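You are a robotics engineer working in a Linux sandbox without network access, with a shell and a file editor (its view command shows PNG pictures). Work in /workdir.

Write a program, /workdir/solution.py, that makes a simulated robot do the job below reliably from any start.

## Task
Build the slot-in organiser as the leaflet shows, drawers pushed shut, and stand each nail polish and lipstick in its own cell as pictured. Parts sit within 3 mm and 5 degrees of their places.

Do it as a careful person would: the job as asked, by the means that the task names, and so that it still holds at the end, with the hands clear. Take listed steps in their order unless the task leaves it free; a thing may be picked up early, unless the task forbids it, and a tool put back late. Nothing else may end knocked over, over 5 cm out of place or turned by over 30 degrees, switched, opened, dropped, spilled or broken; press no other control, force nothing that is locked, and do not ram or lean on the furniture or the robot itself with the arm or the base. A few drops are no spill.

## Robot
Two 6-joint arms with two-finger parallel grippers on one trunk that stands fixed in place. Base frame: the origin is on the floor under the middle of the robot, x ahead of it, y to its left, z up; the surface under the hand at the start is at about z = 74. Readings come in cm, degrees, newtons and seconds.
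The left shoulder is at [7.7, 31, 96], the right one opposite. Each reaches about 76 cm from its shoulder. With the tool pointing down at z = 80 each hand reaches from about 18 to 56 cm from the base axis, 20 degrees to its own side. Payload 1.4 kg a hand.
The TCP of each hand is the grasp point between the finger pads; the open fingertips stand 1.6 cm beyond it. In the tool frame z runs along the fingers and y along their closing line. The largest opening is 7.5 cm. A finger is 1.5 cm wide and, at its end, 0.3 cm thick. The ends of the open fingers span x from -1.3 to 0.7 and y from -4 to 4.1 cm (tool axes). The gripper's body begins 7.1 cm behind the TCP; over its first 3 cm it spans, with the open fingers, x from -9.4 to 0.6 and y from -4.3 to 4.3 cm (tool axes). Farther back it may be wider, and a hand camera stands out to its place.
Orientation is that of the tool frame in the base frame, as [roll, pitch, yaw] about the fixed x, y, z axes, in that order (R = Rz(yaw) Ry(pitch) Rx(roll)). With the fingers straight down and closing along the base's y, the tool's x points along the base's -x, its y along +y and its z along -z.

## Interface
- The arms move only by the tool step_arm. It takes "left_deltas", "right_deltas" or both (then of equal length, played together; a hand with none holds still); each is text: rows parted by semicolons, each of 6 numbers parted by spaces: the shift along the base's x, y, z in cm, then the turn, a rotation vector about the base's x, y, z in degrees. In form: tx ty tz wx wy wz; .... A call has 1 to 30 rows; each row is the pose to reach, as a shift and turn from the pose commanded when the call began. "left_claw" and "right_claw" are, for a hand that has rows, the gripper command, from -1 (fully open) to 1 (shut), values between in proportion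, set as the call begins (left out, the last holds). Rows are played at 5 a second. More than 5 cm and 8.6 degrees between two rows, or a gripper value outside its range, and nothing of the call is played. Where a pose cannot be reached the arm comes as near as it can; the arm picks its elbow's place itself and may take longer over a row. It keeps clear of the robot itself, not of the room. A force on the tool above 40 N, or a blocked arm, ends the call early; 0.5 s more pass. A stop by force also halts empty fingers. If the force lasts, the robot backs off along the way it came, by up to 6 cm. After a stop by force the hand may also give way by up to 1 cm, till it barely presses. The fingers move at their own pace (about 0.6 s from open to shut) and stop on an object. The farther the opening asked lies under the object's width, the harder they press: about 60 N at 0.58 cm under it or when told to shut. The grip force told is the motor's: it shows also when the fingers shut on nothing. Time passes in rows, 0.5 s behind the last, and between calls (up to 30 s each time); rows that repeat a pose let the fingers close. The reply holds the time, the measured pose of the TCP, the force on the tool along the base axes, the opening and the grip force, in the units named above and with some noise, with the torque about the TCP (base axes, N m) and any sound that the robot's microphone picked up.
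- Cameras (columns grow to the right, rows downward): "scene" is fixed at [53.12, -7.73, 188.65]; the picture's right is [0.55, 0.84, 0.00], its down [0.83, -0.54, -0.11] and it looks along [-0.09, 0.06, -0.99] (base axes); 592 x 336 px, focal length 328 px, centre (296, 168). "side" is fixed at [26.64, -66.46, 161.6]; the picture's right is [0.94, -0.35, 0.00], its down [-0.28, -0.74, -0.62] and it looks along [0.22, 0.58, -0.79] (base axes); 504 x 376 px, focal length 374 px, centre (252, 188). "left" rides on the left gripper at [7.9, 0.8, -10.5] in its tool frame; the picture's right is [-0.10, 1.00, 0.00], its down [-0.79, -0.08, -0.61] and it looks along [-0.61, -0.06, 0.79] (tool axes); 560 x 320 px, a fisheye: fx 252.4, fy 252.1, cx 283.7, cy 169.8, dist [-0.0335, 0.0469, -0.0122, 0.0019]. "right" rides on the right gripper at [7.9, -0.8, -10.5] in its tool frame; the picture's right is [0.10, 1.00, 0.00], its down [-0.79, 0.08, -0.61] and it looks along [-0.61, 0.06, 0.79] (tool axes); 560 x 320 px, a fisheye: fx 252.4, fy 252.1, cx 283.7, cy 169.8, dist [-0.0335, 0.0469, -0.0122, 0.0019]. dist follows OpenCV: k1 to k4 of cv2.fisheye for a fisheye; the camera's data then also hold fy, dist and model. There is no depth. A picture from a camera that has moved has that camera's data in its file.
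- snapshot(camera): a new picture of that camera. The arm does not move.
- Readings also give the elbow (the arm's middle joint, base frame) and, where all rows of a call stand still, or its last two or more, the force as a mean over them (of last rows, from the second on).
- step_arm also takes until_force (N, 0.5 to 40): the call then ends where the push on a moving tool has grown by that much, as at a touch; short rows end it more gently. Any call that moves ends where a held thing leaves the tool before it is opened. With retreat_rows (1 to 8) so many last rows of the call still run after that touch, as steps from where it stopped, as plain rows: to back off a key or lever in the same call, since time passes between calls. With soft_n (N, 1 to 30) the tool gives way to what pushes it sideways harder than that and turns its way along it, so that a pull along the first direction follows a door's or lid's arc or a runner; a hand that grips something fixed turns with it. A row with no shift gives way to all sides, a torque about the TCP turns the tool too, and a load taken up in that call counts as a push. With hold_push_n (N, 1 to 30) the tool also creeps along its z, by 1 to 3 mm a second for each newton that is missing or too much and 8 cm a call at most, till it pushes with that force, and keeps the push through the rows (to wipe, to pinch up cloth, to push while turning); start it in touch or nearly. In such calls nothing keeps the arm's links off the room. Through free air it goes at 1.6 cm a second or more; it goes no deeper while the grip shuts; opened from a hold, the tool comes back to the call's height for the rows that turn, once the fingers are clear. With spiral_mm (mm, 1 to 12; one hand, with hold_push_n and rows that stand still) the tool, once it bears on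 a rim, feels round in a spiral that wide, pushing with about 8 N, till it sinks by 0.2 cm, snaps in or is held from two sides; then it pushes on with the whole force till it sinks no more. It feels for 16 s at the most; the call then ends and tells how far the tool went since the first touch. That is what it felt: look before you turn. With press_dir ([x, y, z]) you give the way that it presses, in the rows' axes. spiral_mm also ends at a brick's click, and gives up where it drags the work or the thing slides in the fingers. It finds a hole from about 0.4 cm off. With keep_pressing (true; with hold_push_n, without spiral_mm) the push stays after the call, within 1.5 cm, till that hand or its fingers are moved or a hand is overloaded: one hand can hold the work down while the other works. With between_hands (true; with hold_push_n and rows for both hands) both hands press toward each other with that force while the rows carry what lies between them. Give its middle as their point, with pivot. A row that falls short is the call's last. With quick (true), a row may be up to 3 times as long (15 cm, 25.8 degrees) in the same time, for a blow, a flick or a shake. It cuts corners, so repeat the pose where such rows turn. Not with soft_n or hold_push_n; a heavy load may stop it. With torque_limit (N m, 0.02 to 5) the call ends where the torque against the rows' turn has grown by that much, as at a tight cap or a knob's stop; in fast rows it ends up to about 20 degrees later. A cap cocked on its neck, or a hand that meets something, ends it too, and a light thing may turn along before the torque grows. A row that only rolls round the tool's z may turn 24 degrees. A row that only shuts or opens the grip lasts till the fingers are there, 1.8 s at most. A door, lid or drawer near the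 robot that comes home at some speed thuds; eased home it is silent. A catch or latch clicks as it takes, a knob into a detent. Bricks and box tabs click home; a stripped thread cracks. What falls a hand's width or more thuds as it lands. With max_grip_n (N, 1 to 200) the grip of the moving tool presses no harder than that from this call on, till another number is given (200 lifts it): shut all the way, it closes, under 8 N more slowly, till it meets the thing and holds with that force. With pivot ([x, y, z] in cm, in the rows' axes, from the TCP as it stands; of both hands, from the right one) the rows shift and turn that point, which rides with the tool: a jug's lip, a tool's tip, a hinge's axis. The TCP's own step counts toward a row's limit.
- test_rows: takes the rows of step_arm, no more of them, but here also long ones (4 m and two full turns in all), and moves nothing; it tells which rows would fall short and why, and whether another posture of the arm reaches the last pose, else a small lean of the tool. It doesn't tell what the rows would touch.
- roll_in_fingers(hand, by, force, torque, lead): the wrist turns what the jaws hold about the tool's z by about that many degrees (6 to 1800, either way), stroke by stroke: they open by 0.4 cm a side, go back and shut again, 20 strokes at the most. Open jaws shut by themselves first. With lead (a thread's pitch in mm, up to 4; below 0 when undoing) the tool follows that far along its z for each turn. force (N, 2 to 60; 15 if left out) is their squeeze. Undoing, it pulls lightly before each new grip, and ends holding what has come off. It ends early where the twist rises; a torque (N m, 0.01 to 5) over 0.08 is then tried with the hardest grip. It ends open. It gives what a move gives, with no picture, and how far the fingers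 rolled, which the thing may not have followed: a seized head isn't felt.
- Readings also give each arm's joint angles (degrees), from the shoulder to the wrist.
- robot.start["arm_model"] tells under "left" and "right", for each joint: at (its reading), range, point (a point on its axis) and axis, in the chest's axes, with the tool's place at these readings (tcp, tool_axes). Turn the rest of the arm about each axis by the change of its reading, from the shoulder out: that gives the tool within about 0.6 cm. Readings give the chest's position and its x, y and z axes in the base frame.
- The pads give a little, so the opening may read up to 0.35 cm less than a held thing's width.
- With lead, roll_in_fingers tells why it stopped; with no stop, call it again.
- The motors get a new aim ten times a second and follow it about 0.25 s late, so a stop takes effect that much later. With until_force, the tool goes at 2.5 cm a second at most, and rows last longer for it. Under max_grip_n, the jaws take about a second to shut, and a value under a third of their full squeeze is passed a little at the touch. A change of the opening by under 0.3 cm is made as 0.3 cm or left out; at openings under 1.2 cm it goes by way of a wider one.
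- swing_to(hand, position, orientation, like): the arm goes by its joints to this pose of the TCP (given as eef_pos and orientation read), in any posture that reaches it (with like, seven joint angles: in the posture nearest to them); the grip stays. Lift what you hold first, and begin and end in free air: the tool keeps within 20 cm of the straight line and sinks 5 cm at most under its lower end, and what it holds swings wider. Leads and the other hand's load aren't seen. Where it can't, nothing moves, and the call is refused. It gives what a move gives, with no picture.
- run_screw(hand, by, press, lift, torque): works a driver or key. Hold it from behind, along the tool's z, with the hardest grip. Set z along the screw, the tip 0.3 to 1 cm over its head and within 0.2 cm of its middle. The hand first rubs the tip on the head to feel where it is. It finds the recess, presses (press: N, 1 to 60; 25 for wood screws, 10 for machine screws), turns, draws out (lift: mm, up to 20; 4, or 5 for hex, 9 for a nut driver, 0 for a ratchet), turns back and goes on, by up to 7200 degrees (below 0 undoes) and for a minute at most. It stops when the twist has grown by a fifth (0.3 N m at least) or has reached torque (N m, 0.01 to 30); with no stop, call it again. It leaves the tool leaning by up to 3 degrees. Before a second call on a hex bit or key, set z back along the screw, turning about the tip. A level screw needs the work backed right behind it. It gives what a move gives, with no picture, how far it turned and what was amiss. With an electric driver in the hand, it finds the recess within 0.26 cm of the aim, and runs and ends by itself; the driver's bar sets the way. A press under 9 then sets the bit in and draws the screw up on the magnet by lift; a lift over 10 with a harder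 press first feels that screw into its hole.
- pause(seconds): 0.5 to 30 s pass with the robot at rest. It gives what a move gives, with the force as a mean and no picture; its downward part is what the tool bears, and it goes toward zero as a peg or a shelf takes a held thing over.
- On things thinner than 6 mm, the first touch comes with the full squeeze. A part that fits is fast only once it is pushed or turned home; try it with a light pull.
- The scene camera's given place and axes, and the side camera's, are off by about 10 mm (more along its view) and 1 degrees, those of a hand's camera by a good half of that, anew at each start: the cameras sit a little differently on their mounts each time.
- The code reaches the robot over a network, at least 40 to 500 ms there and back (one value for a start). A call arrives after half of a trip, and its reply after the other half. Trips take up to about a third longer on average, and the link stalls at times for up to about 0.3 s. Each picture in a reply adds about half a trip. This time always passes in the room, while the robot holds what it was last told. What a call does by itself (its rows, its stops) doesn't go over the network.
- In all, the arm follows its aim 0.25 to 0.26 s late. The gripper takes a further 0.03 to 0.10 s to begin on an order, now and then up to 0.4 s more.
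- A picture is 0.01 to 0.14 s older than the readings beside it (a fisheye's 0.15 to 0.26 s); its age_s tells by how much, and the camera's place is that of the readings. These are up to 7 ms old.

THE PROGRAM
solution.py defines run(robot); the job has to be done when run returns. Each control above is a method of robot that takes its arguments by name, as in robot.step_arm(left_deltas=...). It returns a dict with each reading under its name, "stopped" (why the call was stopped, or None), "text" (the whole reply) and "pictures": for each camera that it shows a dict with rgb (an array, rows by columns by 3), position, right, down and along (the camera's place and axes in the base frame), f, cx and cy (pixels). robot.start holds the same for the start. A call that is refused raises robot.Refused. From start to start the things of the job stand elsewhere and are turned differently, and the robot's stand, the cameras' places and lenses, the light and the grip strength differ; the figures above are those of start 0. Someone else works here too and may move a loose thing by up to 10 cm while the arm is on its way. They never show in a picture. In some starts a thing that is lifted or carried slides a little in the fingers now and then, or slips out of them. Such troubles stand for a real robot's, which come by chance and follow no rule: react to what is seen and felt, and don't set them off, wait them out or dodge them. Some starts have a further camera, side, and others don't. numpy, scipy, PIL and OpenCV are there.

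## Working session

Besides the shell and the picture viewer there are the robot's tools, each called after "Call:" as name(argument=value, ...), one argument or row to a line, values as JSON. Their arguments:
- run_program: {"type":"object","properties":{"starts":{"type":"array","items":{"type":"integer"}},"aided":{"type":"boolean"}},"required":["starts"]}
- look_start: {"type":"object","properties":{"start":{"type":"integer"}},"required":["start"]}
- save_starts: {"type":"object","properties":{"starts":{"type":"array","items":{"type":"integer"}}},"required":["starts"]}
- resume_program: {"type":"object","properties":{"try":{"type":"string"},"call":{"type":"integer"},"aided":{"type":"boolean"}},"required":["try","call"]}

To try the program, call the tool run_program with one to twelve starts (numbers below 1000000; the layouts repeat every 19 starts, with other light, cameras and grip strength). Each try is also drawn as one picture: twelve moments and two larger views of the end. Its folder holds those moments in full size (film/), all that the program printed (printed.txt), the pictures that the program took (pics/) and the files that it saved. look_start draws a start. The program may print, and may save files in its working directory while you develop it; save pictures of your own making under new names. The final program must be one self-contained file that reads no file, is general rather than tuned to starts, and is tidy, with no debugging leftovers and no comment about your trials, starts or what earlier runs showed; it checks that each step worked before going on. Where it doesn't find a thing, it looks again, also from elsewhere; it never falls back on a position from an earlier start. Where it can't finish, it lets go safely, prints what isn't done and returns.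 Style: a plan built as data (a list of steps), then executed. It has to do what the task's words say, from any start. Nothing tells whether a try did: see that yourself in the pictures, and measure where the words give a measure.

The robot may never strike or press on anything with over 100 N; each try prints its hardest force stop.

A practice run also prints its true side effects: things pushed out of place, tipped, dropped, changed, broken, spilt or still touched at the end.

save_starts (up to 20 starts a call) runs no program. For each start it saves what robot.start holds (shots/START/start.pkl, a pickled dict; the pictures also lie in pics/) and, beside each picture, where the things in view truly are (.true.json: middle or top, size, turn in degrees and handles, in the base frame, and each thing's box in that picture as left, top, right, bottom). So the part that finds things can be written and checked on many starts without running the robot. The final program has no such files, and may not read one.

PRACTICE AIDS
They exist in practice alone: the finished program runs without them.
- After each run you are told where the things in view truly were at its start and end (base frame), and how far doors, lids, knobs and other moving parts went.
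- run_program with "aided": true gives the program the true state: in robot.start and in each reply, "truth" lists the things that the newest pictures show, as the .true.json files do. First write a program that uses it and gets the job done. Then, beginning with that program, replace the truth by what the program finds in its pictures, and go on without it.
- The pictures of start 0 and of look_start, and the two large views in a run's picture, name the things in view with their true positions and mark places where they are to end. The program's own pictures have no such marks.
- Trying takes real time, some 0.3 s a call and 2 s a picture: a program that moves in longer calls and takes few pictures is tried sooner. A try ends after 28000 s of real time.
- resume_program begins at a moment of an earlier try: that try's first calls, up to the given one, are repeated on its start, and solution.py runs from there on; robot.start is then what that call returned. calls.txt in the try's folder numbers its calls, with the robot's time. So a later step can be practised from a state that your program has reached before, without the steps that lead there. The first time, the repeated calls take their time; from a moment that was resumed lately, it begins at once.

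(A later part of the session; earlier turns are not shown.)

```bash
cd /workdir; cat src/60_world.py
```

```text
# ----------------------------------------------------------------------------------------------
# What is known of the room, and the robot's moves and looks in it
# ----------------------------------------------------------------------------------------------

TABLE, TABLE_LENGTH, LONGEST_ROW = 74.0, 160.0, (4.8, 8.3)

# How far a thing may lie from where it is taken to be: deviations along and about its axes.
ROUGH = np.array([1.2, 1.2, 0.05, 0.2, 0.2, 4.0])
FALLEN = np.array([1.0, 1.0, 1.0, 9.0, 9.0, 6.0])
ALOFT = np.array([0.7, 0.7, 0.7, 3.0, 3.0, 3.0])
STANDING = np.array([0.3, 0.3, 0.05, 0.2, 0.2, 2.0])
IN_HAND = np.array([0.4, 0.05, 0.4, 1.2, 4.0, 1.0])
PINCHED = np.array([0.4, 0.15, 0.3, 4.0, 5.0, 1.5])
RAILED = np.array([0.3, 0.15, 0.03, 3.5, 0.2, 0.5])
LEANING = np.array([0.5, 0.15, 0.03, 7.0, 0.2, 0.5])
RUNNING = np.array([0.1, 0.8, 0.03, 0.2, 0.1, 1.0])
LET_GO = np.array([0.15, 0.15, 0.25, 1.5, 1.5, 1.0])
ON_FLOOR = np.array([0.3, 0.05, 0.02, 0.5, 1.0, 1.0])
SEATED = np.array([0.03, 0.03, 0.03, 0.3, 0.1, 0.1])
DENSITY = {"wood": 0.65, "white": 1.15, "rose": 1.0}


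class Failed(Exception):
    """A step that did not work out."""


class Blocked(Failed):
    """A move that the robot did not finish."""


class Thing:
    """A part: loose in the room, or riding at a pose on a hand or on another part. One that is upset may lie in any way."""

    def __init__(self, name, shape):
        self.name, self.shape = name, shape
        self.on, self.at, self.spread = None, None, np.zeros(6)
        self.pivot, self.ways, self.upset = np.eye(4), GRASPS.get(shape), False
        self.attempts, self.losses, self.missed, self.unchecked = 0, 0, [], None
        low, high = shape.hull
        self.middle = (low + high) / 2
        self.weight = DENSITY.get(shape.material, 0.8) * np.prod(np.diff(shape.boxes, axis=1), -1).sum() / 100
        self.balls = np.vstack([self._filled(b) for b in ([shape.hull] if isinstance(shape, Solid) else shape.boxes)])

    @staticmethod
    def _filled(b):
        radius = min(0.75, (b[1] - b[0]).min() / 2)
        marks = [np.linspace(low + radius, high - radius, math.ceil((high - low - 2 * radius) / 1.6 - 1e-6) + 1)
                 for low, high in b.T]
        return np.array([(*point, radius) for point in itertools.product(*marks)])

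    @property
    def T(self):
        return self.at if self.on is None else self.on.T @ self.at

    @property
    def centre(self):
        return apply(self.T, self.middle)

    @property
    def held(self):
        return isinstance(self.on, Arm)

    def rides_on(self, other):
        return self.on is other or isinstance(self.on, Thing) and self.on.rides_on(other)

    def put(self, on, at, spread, pivot=None, ways=None):
        """Sets where the thing is. Its spread counts about a pivot: the spot at which a hand holds it in one of some
        ways, else its origin, or level axes in its middle if it is upset."""
        self.on, self.at, self.spread, self.ways = on, np.array(at), np.array(spread, float), ways or GRASPS.get(self.shape)
        self.upset &= on is None
        self.pivot = pivot if self.held else pose(self.middle, at[:3, :3].T) if self.upset else np.eye(4)

    def unsettle(self, spread):
        """Widens the spread of a loose thing, which may have been moved a little."""
        if self.on is None:
            self.spread = np.maximum(self.spread, ALOFT / 2.5 if self.upset else spread)


def gaps_to_boxes(balls, T, boxes):
    """The distance from each ball to the boxes of something that stands at T."""
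    points = apply(inv(T), balls[:, :3])[:, None]
    beyond = np.maximum(boxes[:, 0] - points, points - boxes[:, 1])
    distance = np.linalg.norm(np.maximum(beyond, 0), axis=-1) + np.minimum(beyond.max(-1), 0)
    return distance.min(1) - balls[:, 3]


def gaps_to_balls(a, b):
    return (cdist(a[:, :3], b[:, :3]) - b[:, 3]).min(1) - a[:, 3]


class World:
    def __init__(self, robot):
        self.robot = robot
        self.left, self.right = self.arms = [Arm(name, robot.start) for name in ("left", "right")]
        self.things = {name: Thing(name, shape) for name, shape in SHAPES.items()}
        self.fixtures, self.lost, self.top, self.tints, self.scene_shift = [], [], None, {}, np.zeros(3)
        self.site, self.rack_home, self.rack_near, self.kept_free = None, None, None, np.zeros((0, 4))

    def __getitem__(self, name):
        return self.things[name]

    def other(self, arm):
        return self.left if arm is self.right else self.right

    def known(self):
        return [thing for thing in self.things.values() if thing.at is not None]

    def trays(self):
        return [thing for thing in self.known() if thing.shape in (TRAY, RACK)]

    def small(self):
        """The bottles and drawers that stand about."""
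        return [thing for thing in self.known() if thing.on is None and thing.name in POLISHES + LIPSTICKS + DRAWERS]

    def near(self, point, count=6, reach=22.0):
        """The things that stand next to a point."""
        things = [thing for thing in self.known() if not thing.held]
        far = {thing: gaps_to_boxes(np.r_[point, 0][None], thing.T, thing.shape.hull[None])[0] for thing in things}
        return [thing for thing in sorted(things, key=far.get)[:count] if far[thing] < reach]

    def shaded(self, thing):
        """Whether a thing is the base or a panel under the deck."""
        deck = self["deck"]
        below = thing.shape in (BASE, BACK, SIDE) and deck.at is not None and deck.centre[2] > thing.centre[2] + 2
        return below and np.linalg.norm(deck.centre - thing.centre) < 14

    def floor(self, point):
        """The height of what a thing stands on at a point."""
        on_tray = any((np.abs(apply(inv(tray.T), point)[:2]) < tray.shape.hull[1, :2]).all() for tray in self.trays())
        return TABLE + TRAY_FLOOR * on_tray

    def on_table(self, points):
        """How far points lie inside the table's edge."""
        return -(points[..., :2] @ self.top[:, :2].T + self.top[:, 2]).max(-1)

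    def play(self, arm, readings, push=(0, 0, 0), spot=(0, 0, 0), rest=0, claw=None, nudges=()):
        """Takes a hand through readings, one for each row, while its push changes to the one given; nudges add
        to the push row by row."""
        shares = np.r_[np.minimum(1, np.arange(1, len(readings) + 1) / min(len(readings), 5)), np.ones(rest)][:, None]
        pushes, spots = arm.push + shares * (push - arm.push), arm.spot + shares * (spot - arm.spot)
        pushes[:len(nudges)] += np.reshape(nudges, (-1, 3))
        rows = [arm.sent]
        for T in map(arm.command, list(readings) + [readings[-1]] * rest, pushes, spots):
            count = 1 + int(max(np.array(apart(rows[-1], T)) / LONGEST_ROW))
            rows += [blend(rows[-1], T, (k + 1) / count) for k in range(count)]
        arm.push, arm.spot, arm.aim = np.array(push, float), np.array(spot, float), readings[-1]
        for first in range(1, len(rows), 30):
            self._send(arm, rows[first:first + 30], claw)

    def _send(self, arm, rows, claw):
        deltas = [np.r_[T[:3, 3] - arm.sent[:3, 3], rotvec(T[:3, :3] @ arm.sent[:3, :3].T)] for T in rows]
        arguments = {arm.name + "_deltas": ";".join(" ".join(f"{v:.4f}" for v in row) for row in deltas)}
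        if claw is not None:
            arguments[arm.name + "_claw"] = claw
        try:
            reply = self.robot.step_arm(**arguments)
        except self.robot.Refused as refusal:
            arm.aim = arm.read.copy()
            raise Blocked(str(refusal)) from refusal
        for each in self.arms:
            each.take(reply)
        arm.sent = rows[-1]
        if reply["stopped"] or "as far as the arm can" in reply["text"]:
            arm.aim, arm.push, arm.trim, arm.adrift = arm.read.copy(), np.zeros(3), np.zeros(3), True
            arm.sent = arm.read.copy() if reply["stopped"] else arm.command(arm.read, arm.push, arm.spot)
            raise Blocked(reply["stopped"] or f"the {arm.name} arm could not go on")

    def move(self, arm, poses, pace=1.0, turning=4.0, rest=2, **pushing):
        """Moves a hand through true poses, on straight lines."""
        self.play(arm, paced(arm.aim, [arm.reading(T) for T in poses], pace, turning), rest=rest, **pushing)

    def glide(self, arm, poses, pace=1.0, turning=4.0, learning=0.5):
        """Moves a hand through free air, and learns by how much it misses its aim."""
        self.move(arm, poses, pace, turning, rest=3)
        miss = arm.aim[:3, 3] - arm.read[:3, 3]
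        if np.linalg.norm(miss) > 1.4:
            self.back_off(arm)
            raise Failed(f"something is in the way of the {arm.name} hand")
        arm.trim = np.clip(arm.trim + learning * miss, -0.7, 0.7)

    def back_off(self, arm):
        """Raises a hand into free air, and takes what it then misses its aim by as a drift of its command."""
        self.move(arm, [arm.within_reach(shift(z=2) @ arm.T)], 0.6, rest=3)
        arm.sent, arm.adrift = arm.read @ inv(arm.aim) @ arm.sent, False

    def relax(self, arm):
        """Lets a hand stay where it has got to, without pushing."""
        self.play(arm, [blend(arm.aim, arm.read, share) for share in (0.5, 1)], rest=1)

    def grip(self, arm, opening):
        """Sets the fingers to an opening; at 0 they shut on what is between them."""
        if not opening or abs(opening - arm.opening) > 0.3:
            claw = float(np.clip(1 - 2 * opening / 7.55, -1, 1))
            self.play(arm, [arm.aim], arm.push, arm.spot, rest=1 if opening > arm.opening else 3, claw=claw)

    def picture(self, camera, balance=False):
        picture = Picture(self.robot.snapshot(camera=camera)["pictures"][camera])
        if balance:
            self.tints.setdefault(camera, []).extend(table_tint(picture))
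        if self.tints.get(camera):
            picture.balance(np.median(self.tints[camera], 0))
        return picture

    def calibrate(self, arm, pictures):
        """Finds where a hand's camera sits, from the outline of its fingers at given openings."""
        node, tool, fit = Node(arm.given_mount), Node(np.eye(4)), Fit()
        fit.tie(node, None, arm.given_mount, [0.55, 0.55, 0.55, 0.45, 0.45, 0.45])
        for picture, opening in pictures:
            fit.see(Body(picture, node), [Body(Fingers(opening), tool)])
        fit.sweep(40).sweep(10).refine()
        arm.mount = node.T
        return fit.support()[0] > 0.8

    def gaps(self, balls, but=()):
        """For each ball the distance (up to 5) to the table, the walls, the trunk and what no hand holds."""
        least = np.min([balls[:, 2] - balls[:, 3] - TABLE, trunk_gaps(balls, balls[:, 3]) + 0.5]
                       + [arm.wall_gaps(balls, balls[:, 3]) for arm in self.arms], 0)
        return self.gaps_to_things(balls, but, least)

    def gaps_to_things(self, balls, but=(), least=5.0):
        least = np.minimum(least, np.full(len(balls), 5.0))
        for thing in self.known() + self.fixtures:
            if thing not in but and not thing.held:
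                T = thing.T
                close = gaps_to_boxes(balls, T, thing.shape.hull[None]) < least
                least[close] = np.minimum(least[close], gaps_to_boxes(balls[close], T, thing.shape.boxes))
        return least

    def implausible(self, thing, T):
        """How far a thing at a pose would sink into others, float over them or lie beyond the table's edge."""
        gap = self.gaps(moved(T, thing.balls), [thing] + self.fixtures).min()
        return ramp(-gap, 0.3, 1.5) + ramp(gap, 0.8, 4.0) + ramp(self.on_table(apply(T, thing.middle)), 0, -3)

    def room(self, poses, balls, but=()):
        """The least gap that balls riding on each of many poses leave to what stands about."""
        points = np.swapaxes(poses[:, :3, :3] @ balls[:, :3].T, 1, 2) + poses[:, None, :3, 3]
        every = np.c_[points.reshape(-1, 3), np.tile(balls[:, 3], len(poses))]
        return self.gaps(every, but).reshape(len(poses), len(balls)).min(1)

    def look(self, arms, things):
        """Takes a picture with each of these hands and fits the hands and these things to them."""
        return sighting(self, {arm: self.hand_picture(arm) for arm in arms}, things)

    def hand_picture(self, arm, balance=False):
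        picture = self.picture(arm.name, balance)
        arm.read = picture.T @ inv(arm.given_mount)
        return picture


class Sight:
    """Pictures of the hands' cameras taken at one moment, and what they tell about hands and things. With `wider`
    over 1, the hands and what they hold are sought farther from where they are taken to be."""

    def __init__(self, world, pictures, things, wider=1.0):
        self.world, self.wider = world, wider
        self.things = [thing for thing in things if thing.at is not None]
        self.nodes = {each: Node(each.T) for each in world.arms + world.known()}
        self.views = {arm: Body(picture, self.nodes[arm], arm.mount) for arm, picture in pictures.items()}
        self.bodies = {thing: Body(thing.shape, self.nodes[thing], shaded=world.shaded(thing)) for thing in world.known()}
        near = [thing for thing in world.known() if thing not in self.things
                and any(np.linalg.norm(thing.centre - other.centre) < 22 for other in self.things)]
        self.screens = [self.bodies[thing] for thing in near]
        self.screens += [Body(Gripper(arm.opening), self.nodes[arm]) for arm in world.arms]
        self.last, self.alone, self.shown, self.strays = None, {}, {}, []

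    def _see(self, fit, arms, things, bodies=None):
        rest = [self.bodies[thing] for thing in self.things if thing not in things]
        for arm in arms:
            fit.see(self.views[arm], bodies or [self.bodies[thing] for thing in things], rest + self.screens)
        return fit

    def _sweep(self, fit, mover, radius, tries):
        """Sweeps for a hand or a thing, and takes along what rides on it."""
        before = self.nodes[mover].T
        for reach in (radius, 20)[:1 + (radius > 45)]:
            fit.sweep(round(reach), tries)
        for thing in self.bodies:
            if thing.rides_on(mover):
                self.nodes[thing].T = self.nodes[mover].T @ inv(before) @ self.nodes[thing].T

    def _spread(self, thing):
        if thing in self.strays:
            return FALLEN if thing.upset else ROUGH * (1.2, 1.2, 1, 1, 1, 1.5)
        widest = np.minimum(4 * thing.spread, IN_HAND * self.wider / 1.5)
        return np.maximum(thing.spread, widest) if thing.held and self.wider > 1 else thing.spread

    def _tie(self, fit, thing):
        fit.tie(self.nodes[thing], self.nodes.get(thing.on), thing.at, self._spread(thing), thing.pivot)

    def _sweep_hand(self, arm):
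        standing = [thing for thing in self.things if not thing.held]
        loose = min([thing.spread[:2].max() for thing in standing if thing.on is None], default=0.0)
        spread = arm.spread(self.wider) + rotated(np.diag([loose, loose, 0, 0, 0, loose * 2]) ** 2, arm.read[:3, :3].T)
        size, fit = math.sqrt(np.diag(spread) @ [1, 1, 1, 0.1, 0.1, 0.1] / 3), Fit()
        fit.tie(self.nodes[arm], None, arm.T, spread)
        self._see(fit, [arm], standing)
        if arm.holds in self.things:
            held = Body(arm.holds.shape, self.nodes[arm], inv(self.nodes[arm].T) @ self.nodes[arm.holds].T)
            self._see(fit, [other for other in self.views if other is not arm], [arm.holds], [held])
        if size > 0.1:
            self._sweep(fit, arm, min(70, 8 + 30 * size), 1200 if self.wider == 1 else 3600)

    def _sweep_thing(self, thing, arms):
        spread, fit = self._spread(thing), Fit()
        size = spread[:3].max() + 0.1 * spread[3:].max()
        if size > 0.35:
            self._tie(fit, thing)
            self._sweep(self._see(fit, arms, [thing]), thing, min(40, 6 + 20 * size), 600)

    def fit(self):
        """Sweeps for each hand, then for each uncertain thing, and refines all together. A loose thing that does not
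        show among others that do is sought farther off."""
        for arm in sorted(self.views, key=lambda each: each.holds is not None):
            if arm.holds in self.things and len(self.views) > 1:
                self._sweep_thing(arm.holds, [arm])
            self._sweep_hand(arm)
        for thing in self.things:
            if thing.held or len(self.things) > 1:
                self._sweep_thing(thing, self.views)
        self.settle()
        if any(self.sure(thing, 30) for thing in self.things if not thing.held):
            self.strays = [thing for thing in self.things
                           if thing.on is None and self.shown[thing][0] < 0.5 and self.shown[thing][1] > 20]
        for thing in self.strays:
            self._sweep_thing(thing, self.views)
        return self.settle() if self.strays else self

    def settle(self):
        self.last = fit = Fit()
        for arm in self.views:
            fit.tie(self.nodes[arm], None, arm.T, arm.spread(self.wider))
        for thing in self.things:
            self._tie(fit, thing)
        self._see(fit, self.views, self.things).refine()
        self.alone = {thing: fit.support(self.bodies[thing]) for thing in self.things}
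        for thing in self.things:
            shares, pieces = np.array([self.alone[each] for each in self.things if each is thing or each.rides_on(thing)]).T
            self.shown[thing] = (shares @ pieces / max(pieces.sum(), 1e-6), pieces.sum())
        return self

    def borne_out(self):
        """How well the worst of the pictures, and what the hands hold, agree with the fit."""
        shares = [self.last.support(view=view) for view in self.views.values()]
        shares += [np.add(self.shown[thing], (0.25 * isinstance(thing.shape, Round), 0))
                   for thing in self.things if thing.held]
        return min([share for share, pieces in shares if pieces > 15], default=0.0)

    def merit(self):
        """By how many pieces the fit is borne out rather than not."""
        share, pieces = self.last.support()
        return (share - 0.45) * pieces

    def sure(self, thing, pieces=15):
        """Whether a thing, with what it carries, showed where it was fitted."""
        least = (0.42 if isinstance(thing.shape, Round) else 0.58) + 0.1 * (thing in self.strays)
        return (np.array([self.shown[thing], self.alone[thing]]) > [(least, pieces), (0.7, 40)]).all(1).any()

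    def placed(self, arm):
        """Whether the pictures tell where a hand is: by what it sees, or by what it is seen to hold."""
        shares = [self.last.support(self.bodies[thing], self.views[arm]) for thing in self.things if not thing.held]
        shares += [self.last.support(self.bodies[arm.holds], view) for other, view in self.views.items()
                   if arm.holds in self.things and other is not arm and self.placed(other)]
        return self.last.support(view=self.views[arm])[0] > 0.45 and any(s > 0.62 and n > 15 for s, n in shares)

    def adopt(self):
        """Takes over the hands and the things that were well seen."""
        for arm in filter(self.placed, self.views):
            arm.learn(self.nodes[arm].T, self.last.doubt(self.nodes[arm]))
        for thing in filter(self.sure, self.things):
            node = self.nodes[thing]
            thing.at = node.T if thing.on is None else inv(self.nodes[thing.on].T) @ node.T
            if thing.on is None:
                to_pivot = adjoint(inv(thing.pivot))
                left = np.sqrt(np.diag(to_pivot @ self.last.doubt(node) @ to_pivot.T))
                thing.spread = np.minimum(self._spread(thing), np.maximum(left, [0.1, 0.1, 0.03, 0.1, 0.1, 0.4]))
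            elif thing.held and len(self.views) > 1:
                thing.spread = np.minimum(thing.spread, IN_HAND / 2.5)
        return self


def sighting(world, pictures, things):
    """The best fit to some pictures; one that agrees with nothing is left out."""
    sight = Sight(world, pictures, things).fit()
    if sight.borne_out() < 0.68:
        wide = Sight(world, pictures, things, 2.5).fit()
        sight = wide if wide.last.support()[0] > sight.last.support()[0] + 0.04 else sight
    good = {arm: picture for arm, picture in pictures.items() if arm.holds or sight.placed(arm)}
    return sighting(world, good, things) if 0 < len(good) < len(pictures) else sight
```

```bash
cd /workdir; cat src/72_motion.py src/75_survey.py
```

```text
# ----------------------------------------------------------------------------------------------
# Ways through the room, and places to look from
# ----------------------------------------------------------------------------------------------

LIFTS = sorted(itertools.product((0, 4, 8, 13, 19), repeat=2), key=sum)
ARMS_APART, CLEARANCE = 7.5, 3.0
ASTRAY = np.array([(2.3 * math.cos(angle), 2.3 * math.sin(angle), 0, 0) for angle in np.arange(8) * math.pi / 4])
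AIMS = np.array([turn(z=bearing) @ turn(y=tilt) @ turn(z=roll) @ DOWN for bearing in range(0, 360, 20)
                 for tilt in (10, 25, 40, 55, 70, 82) for roll in range(0, 360, 30)])


class NoWay(Failed):
    """A move that was not begun, for want of a clear way."""


def by_joints(arm, waypoints):
    """True poses, a few degrees of the joints apart, through some waypoints."""
    joints = [np.clip(arm.solve(arm.reading(T))[0], *LIMITS.T) for T in waypoints]
    poses = []
    for a, b in zip(joints, joints[1:]):
        count = math.ceil(np.abs((b - a) / (3, 3, 3, 5, 5, 8)).max() - 1e-3)
        poses += [arm.true(arm.links(q)[0]) for q in np.linspace(a, b, count + 1)[1:]]
    return poses or [waypoints[-1]]


def between_arms(world, arm, poses):
    """The gap to the other arm at each pose."""
    other = world.other(arm)
    balls = other.laden(other.T)
    return np.array([gaps_to_balls(arm.laden(T), balls).min() for T in poses])


def detours(arm, start, goal):
    """Waypoints to try between two poses: lifts first, then the tucked posture, then ways round at random."""
    def beside(T, way):
        return arm.within_reach(pose(way) @ T) if np.any(way) else T

    for up, down in LIFTS:
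        yield [beside(start, up * UP), beside(goal, down * UP)]
    tucked = np.r_[arm.solve(arm.aim)[0][0] / 2 + arm.solve(goal)[0][0] / 2, REST[1:]]
    for lift in (0, 5, 12):
        yield [beside(start, lift * UP), arm.true(arm.links(tucked)[0]), beside(goal, lift * UP)]
    for first, second in np.random.default_rng(0).normal(5 * UP, 7, (50, 2, 3)):
        yield [beside(start, first), beside(goal, second * (0.5, 0.5, 1))]


def route(world, arm, goal, alone):
    """The lowest way to a pose that keeps well clear of everything, or else the clearest; None if all touch."""
    def gaps(poses):
        gap = world.gaps(np.vstack([arm.laden(T) for T in poses])).reshape(len(poses), -1).min(1)
        return gap if alone else np.minimum(gap, between_arms(world, arm, poses) - ARMS_APART + CLEARANCE)

    start, best = arm.true(arm.aim), (-np.inf, None)
    ends = gaps([start, goal])
    for count, way in enumerate(detours(arm, start, goal)):
        if best[0] > 0 or best[1] and count > len(LIFTS) + 2:
            break
        poses = by_joints(arm, [start, *way, goal])
        gone = cdist([T[:3, 3] for T in poses], [start[:3, 3], goal[:3, 3]])
        gap, wanted = gaps(poses), np.minimum(CLEARANCE, (ends + 0.3 * gone).min(1)) - 0.25
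        if (gap > np.minimum(0.4, wanted)).all() and (gap - wanted).min() > best[0]:
            best = ((gap - wanted).min(), poses)
    return best[1]


def travel(world, arm, goal):
    """Takes a hand to a pose by a clear way; an empty other hand makes room."""
    other = world.other(arm)
    poses = route(world, arm, goal, alone=not other.holds and not resting(other))
    if not poses:
        raise NoWay(f"no clear way for the {arm.name} hand")
    make_room(world, arm, poses)
    arm.trim *= 0.5
    world.glide(arm, poses, 3.0, 7.0, learning=0)


def approach(world, arm, T):
    """Takes a hand towards a pose. After a long way without a look it stops as far above it as it takes to be off
    sideways without touching anything."""
    def safe(stage):
        return world.gaps_to_things((arm.laden(stage) + ASTRAY[:, None]).reshape(-1, 4)).min() > 0.3

    stages = [arm.within_reach(shift(z=lift) @ T) for lift in (0, 2, 4, 6, 8, 10)]
    far = apart(arm.true(arm.seen_at), T)
    stages = filter(safe, stages) if far[0] > 10 or far[1] > 25 else iter(stages)
    travel(world, arm, next(stages, arm.within_reach(T)))


def resting(arm):
    return np.abs(arm.joints - REST).max() < 5


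def rest(world, arm):
    if not resting(arm):
        poses = route(world, arm, arm.true(arm.links(REST)[0]), alone=False)
        if not poses:
            raise NoWay(f"no clear way back for the {arm.name} hand")
        world.move(arm, poses, 3.0, 7.0, rest=2)


def make_room(world, arm, poses):
    """Sends the other hand to its rest if it is close to where this one is going to work."""
    if not world.other(arm).holds and between_arms(world, arm, poses).min() < ARMS_APART + 1:
        rest(world, world.other(arm))


def vantages(world, arm, points, far=24.0, height=50.0, across=None, spare=()):
    """Poses, with their costs, from which a hand's camera sees points from about this far and this many degrees
    above, if it can along a level direction, and that leave room for the other hand at some spare poses."""
    target, other, hand = points.mean(0), world.other(arm), hand_balls(OPEN)
    poses = np.vstack([pose(target) @ AIMS @ shift(0.45 * d - 7.9, 0, 10.5 - 0.89 * d)
                       for d in far + np.array([-3, 2, 8, 15])])
    sight, joints = target - (poses @ arm.mount)[:, :3, 3], arm.solve(poses)[0]
    distance = np.linalg.norm(sight, axis=1)
    costs = strain(arm, poses) + np.abs(distance - far) / 6 + np.abs(joints[:, 5] - arm.joints[5]) / 200
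    costs += ((np.arcsin(-sight[:, 2] / distance) / RAD - height) / 20) ** 2 + np.maximum(joints[:, 0] - 45, 0) / 10
    if across is not None:
        costs += 2.5 * (1 - np.abs(unit(sight[:, :2]) @ unit(across[:2])))
    screens = [(thing.shape, thing.T) for thing in world.near(target, 10)]
    order, busy, found = np.argsort(costs)[:np.isfinite(costs).sum()], np.zeros((0, 4)), []
    if other.holds or len(spare):
        screens.append((Gripper(other.opening), other.T))
        busy = np.vstack([other.laden(T) for T in [other.T, *spare]])
        for ball in hand[hand[:, 3] > 2]:
            spots = np.c_[poses[order, :3, :3] @ ball[:3] + poses[order, :3, 3], np.full(len(order), ball[3])]
            order = order[gaps_to_balls(spots, busy) > ARMS_APART + 0.5]
    for k in order[:400][world.room(poses[order[:400]], hand) > 3]:
        if len(found) < 60 and not (len(busy) and gaps_to_balls(arm.balls(poses[k], OPEN), busy).min() < ARMS_APART + 0.5):
            eye = (poses[k] @ arm.mount)[:3, 3]
            hidden = np.any([shape.hides(apply(inv(T), eye), apply(inv(T), points)) for shape, T in screens], 0)
            found.append((costs[k] + 5 * np.mean(hidden), arm, poses[k]))
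    return found


def look_from(world, arms, points, **wishes):
    """Takes the hand that does it best to a place from which it sees points."""
    places, tried = [place for arm in arms for place in vantages(world, arm, points, **wishes)], []
    for _, arm, T in sorted(places, key=lambda place: place[0]):
        if len(tried) < 6 and all(apart(T, U)[0] > 6 for U in tried):
            tried.append(T)
            try:
                travel(world, arm, T)
            except (NoWay, Blocked):
                continue
            if not arm.holds:
                world.grip(arm, OPEN)
            return arm
    raise NoWay("there is no place to look from")


# ----------------------------------------------------------------------------------------------
# Finding the things
# ----------------------------------------------------------------------------------------------

FOUND = 1.0


def resting_on(thing, turned):
    """The pose of a thing that is turned and rests on the ground, with its middle over the origin."""
    return pose(-np.r_[apply(turned, thing.middle)[:2], apply(turned, corners(thing.shape.hull))[:, 2].min()]) @ turned


def top_points(thing):
    points = apply(thing.T, corners(thing.shape.hull) * (1.02, 1.02, 1.05))
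    return points[np.argsort(points[:, 2])[4:]]


def searching(world, picture, T, but=()):
    """A search in which the things already known are accounted for."""
    search = Search(world, picture, T)
    for thing in world.known() + world.fixtures:
        if thing.shape not in (TRAY, RACK) and not any(thing is other or thing.rides_on(other) for other in but):
            search.claim(thing)
    return search


def pick_out(search, thing, least=FOUND, **where):
    """Looks for a thing in a picture, and takes over its pose if it shows well enough."""
    merit, T = search.find(thing, **where) or (0, None)
    if merit > least:
        thing.put(None, T, FALLEN if thing.upset else ROUGH)
        search.claim(thing)
    return merit > least


def alike(thing, T):
    """The poses at which a thing has much the same outline as at T."""
    if thing.shape is DRAWER:
        return [T @ about((0, 0.79, 0), angle * UP) for angle in range(0, 360, 90)]
    axes = np.eye(3) if thing.shape is SIDE else [UP] if thing.shape in (BASE, DECK, RACK) else [(1, 0, 0)] * thing.upset
    return [T] + [T @ about(thing.middle, 180 * np.array(axis)) for axis in axes]


def decisive(marks):
    """Whether the marks of how a thing may face leave one way only."""
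    second, first = np.sort(marks)[-2:]
    return second < 0.08 < first or second < -0.08


def read_scene(world):
    """Finds the table, the trays, what else stands there and the parts in the fixed camera's picture."""
    picture = world.picture("scene", balance=True)
    search, rack, tray = Search(world, picture, picture.T), world["rack"], world["tray"]
    cells = search.table()
    world.top, world.left.wall = ConvexHull(cells).equations, float(cells[:, 1].max())
    world.right.wall = world.left.wall - TABLE_LENGTH
    if not (pick_out(search, rack, 0.6) and pick_out(search, tray, 0.6)):
        raise Failed("the trays are not to be seen")
    if len(search.share("wood", rack)) > len(search.share("wood", tray)):
        rack.at, tray.at = tray.at, rack.at
    if np.sum(search.share("white", rack)[:, 1]) < 0:
        rack.at = rack.at @ turn(z=180)
    for name, (_, x, y) in RAILS.items():
        world[name].put(rack, shift(x, y, TRAY_FLOOR), RAILED)
    world.fixtures = search.fixtures()
    search = searching(world, picture, picture.T, but=[world[name] for name in RAILS])
    pick_out(search, world["deck"], near=tray.centre, within=20)
    for thing in world.things.values():
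        if thing.at is None:
            pick_out(search, thing)


def inspect(world, thing, height=52):
    """Looks at a thing whose place is roughly known with a hand's camera, and finds where and which way round it
    stands. Gives the search in that picture, or None if the thing does not show there."""
    far, before = 22 + 0.4 * np.ptp(thing.shape.hull, axis=0).max(), thing.at
    arm = look_from(world, [arm for arm in world.arms if not arm.holds], top_points(thing), far=far, height=height,
                    across=thing.T[:3, 1] if thing.shape is DECK else None)
    picture = world.hand_picture(arm, balance=True)
    riders = [other for other in world.known() if other.rides_on(thing)]
    search = Search(world, picture, arm.T @ arm.mount)
    for other in world.known():
        if other is not thing and other.shape is thing.shape:
            search.claim(other)
    figure = Thing(thing.name, BUILT) if world["deck"].on is thing else thing
    found, sights = search.find(figure, near=thing.centre, within=14), []
    for T in [before] + [min(alike(thing, T), key=lambda each: apart(each, before)[1]) for T in (found or ())[1:]]:
        thing.put(None, T, ROUGH)
        sight = sighting(world, {arm: picture}, [thing] + riders)
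        sights.append((sight.merit(), T, sight))
    _, T, sight = max(sights, key=lambda each: each[0])
    thing.put(None, T, ROUGH)
    if thing.shape in (BASE, DECK, DRAWER) and not riders:
        search, poses = searching(world, picture, sight.views[arm].T, but=[thing]), alike(thing, sight.nodes[thing].T)
        marks = np.array([search.facing(thing, T) for T in poses])
        if not decisive(marks):
            thing.put(None, before, ROUGH)
            return None
        sight.nodes[thing].T = poses[np.argmax(marks)]
        thing.put(None, sight.nodes[thing].T, ROUGH)
    earlier = min(alike(thing, before), key=lambda each: apart(each, thing.at)[1])
    if (np.array(apart(earlier, thing.at)) < (5, 10)).all():
        thing.put(None, earlier, ROUGH / (1, 1, 1, 1, 1, 4))
    if not sight.settle().settle().adopt().sure(thing):
        thing.put(None, before, ROUGH)
        return None
    return searching(world, picture, arm.T @ arm.mount)


def search_from(world, thing, points, **wishes):
    """A search for a thing in the picture of a free hand that looks at points, and is placed by what else it sees."""
    arm = look_from(world, [arm for arm in world.arms if not arm.holds], points, **wishes)
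    picture, before, thing.at = world.hand_picture(arm), thing.at, None
    sighting(world, {arm: picture}, world.near(points.mean(0), 9, 30)).adopt()
    thing.at = before
    return searching(world, picture, arm.T @ arm.mount, but=[thing])


def examine(world, thing):
    """Finds how an upset thing lies near where it is taken to be, from pictures taken from several sides; the fewer
    there are, the better it has to show in them. Tells whether it shows there."""
    views, across = [], None
    for height, enough in ((72, np.inf), (45, 1.95), (45, 1.5), (60, 1.3), (30, FOUND)):
        views.append(search_from(world, thing, top_points(thing), far=26 if views else 32, height=height, across=across))
        across = rot(70 * UP) @ (thing.centre - views[-1].T[:3, 3])
        hunt = Hunt(thing, views[-3:], thing.centre, 25)
        merit, T = hunt.best() or (0, None)
        if merit < FOUND:
            if len(views) > 1:
                return False
            continue
        poses = [hunt.judged(U)[1] for U in alike(thing, T)]
        marks = np.array([sum(view.facing(thing, U) for view in views) for U in poses])
        thing.put(None, poses[np.argmax(marks)], ALOFT / 2.5)
        if merit + hunt.merits(T[None])[0] > enough and (thing.name in POLISHES or decisive(marks)):
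            if tilt_of(thing.T) < 5 and thing.T[2, 3] < world.floor(thing.centre) + 0.4 and thing.name not in RAILS:
                thing.upset = False
                thing.put(None, flat(*thing.T[:2, 3], world.floor(thing.centre), yaw_of(thing.T)), ROUGH / 2)
            return True
    return False


def searches(world, thing):
    """Searches for a thing: in the fixed camera's picture, then with the hands all over the table."""
    for arm in world.arms:
        if not arm.holds:
            rest(world, arm)
    picture = world.picture("scene")
    yield searching(world, picture, pose(world.scene_shift) @ picture.T, but=[thing])
    spots = np.array([(x, y, TABLE + 2) for x in (36, 56) for y in range(-60, 61, 20)])
    for point in sorted(spots, key=lambda each: 0 if thing.at is None else np.linalg.norm(each - thing.centre)):
        try:
            yield search_from(world, thing, point + corners(box(-8, 8, -8, 8, 0, 0)), far=32, height=60)
        except NoWay:
            continue


def locate(world, thing):
    """Finds a loose thing: near where it is taken to be, or else anywhere. Gives the search that showed it."""
    def close_look(*heights):
        if thing.upset:
            return examine(world, thing)
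        return next(filter(None, (inspect(world, thing, height) for height in heights)), None)

    found = thing.at is not None and close_look(52, 35, 70)
    for search in () if found else searches(world, thing):
        found = pick_out(search, thing) and close_look(52, 35)
        if found:
            break
    if not found:
        raise Failed(f"the {thing.name} is nowhere to be seen")
    return found


def survey(world):
    """Sets up the cameras and finds every part."""
    for arm in world.arms:
        if not world.calibrate(arm, [(arm.lens, arm.opening)]):
            world.calibrate(arm, [(world.picture(arm.name), arm.opening)])
        world.move(arm, by_joints(arm, [arm.T, arm.links(REST)[0]]), 3.0, 7.0)
    read_scene(world)
    seen, shifts = [], []
    for thing in map(world.things.get, ["rack", "deck", "base"] + DRAWERS):
        before = None if thing in seen or thing.at is None else thing.centre
        search = locate(world, thing)
        seen.append(thing)
        if before is not None:
            shifts.append((thing.centre - before + world.scene_shift) * (1, 1, 0))
        change, world.scene_shift = np.median(shifts, 0) - world.scene_shift, np.median(shifts, 0)
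        world.top[:, 2] -= world.top[:, :2] @ change[:2]
        for arm in world.arms:
            arm.wall += change[1]
        for other in world.known() + world.fixtures:
            if other not in seen and other.on is None:
                other.at = pose(change) @ other.at
        for other in world.things.values():
            if other.at is None and pick_out(search, other):
                seen.append(other)
    for thing in world.things.values():
        if thing.at is None:
            locate(world, thing)
    world.rack_home = world["rack"].T
```

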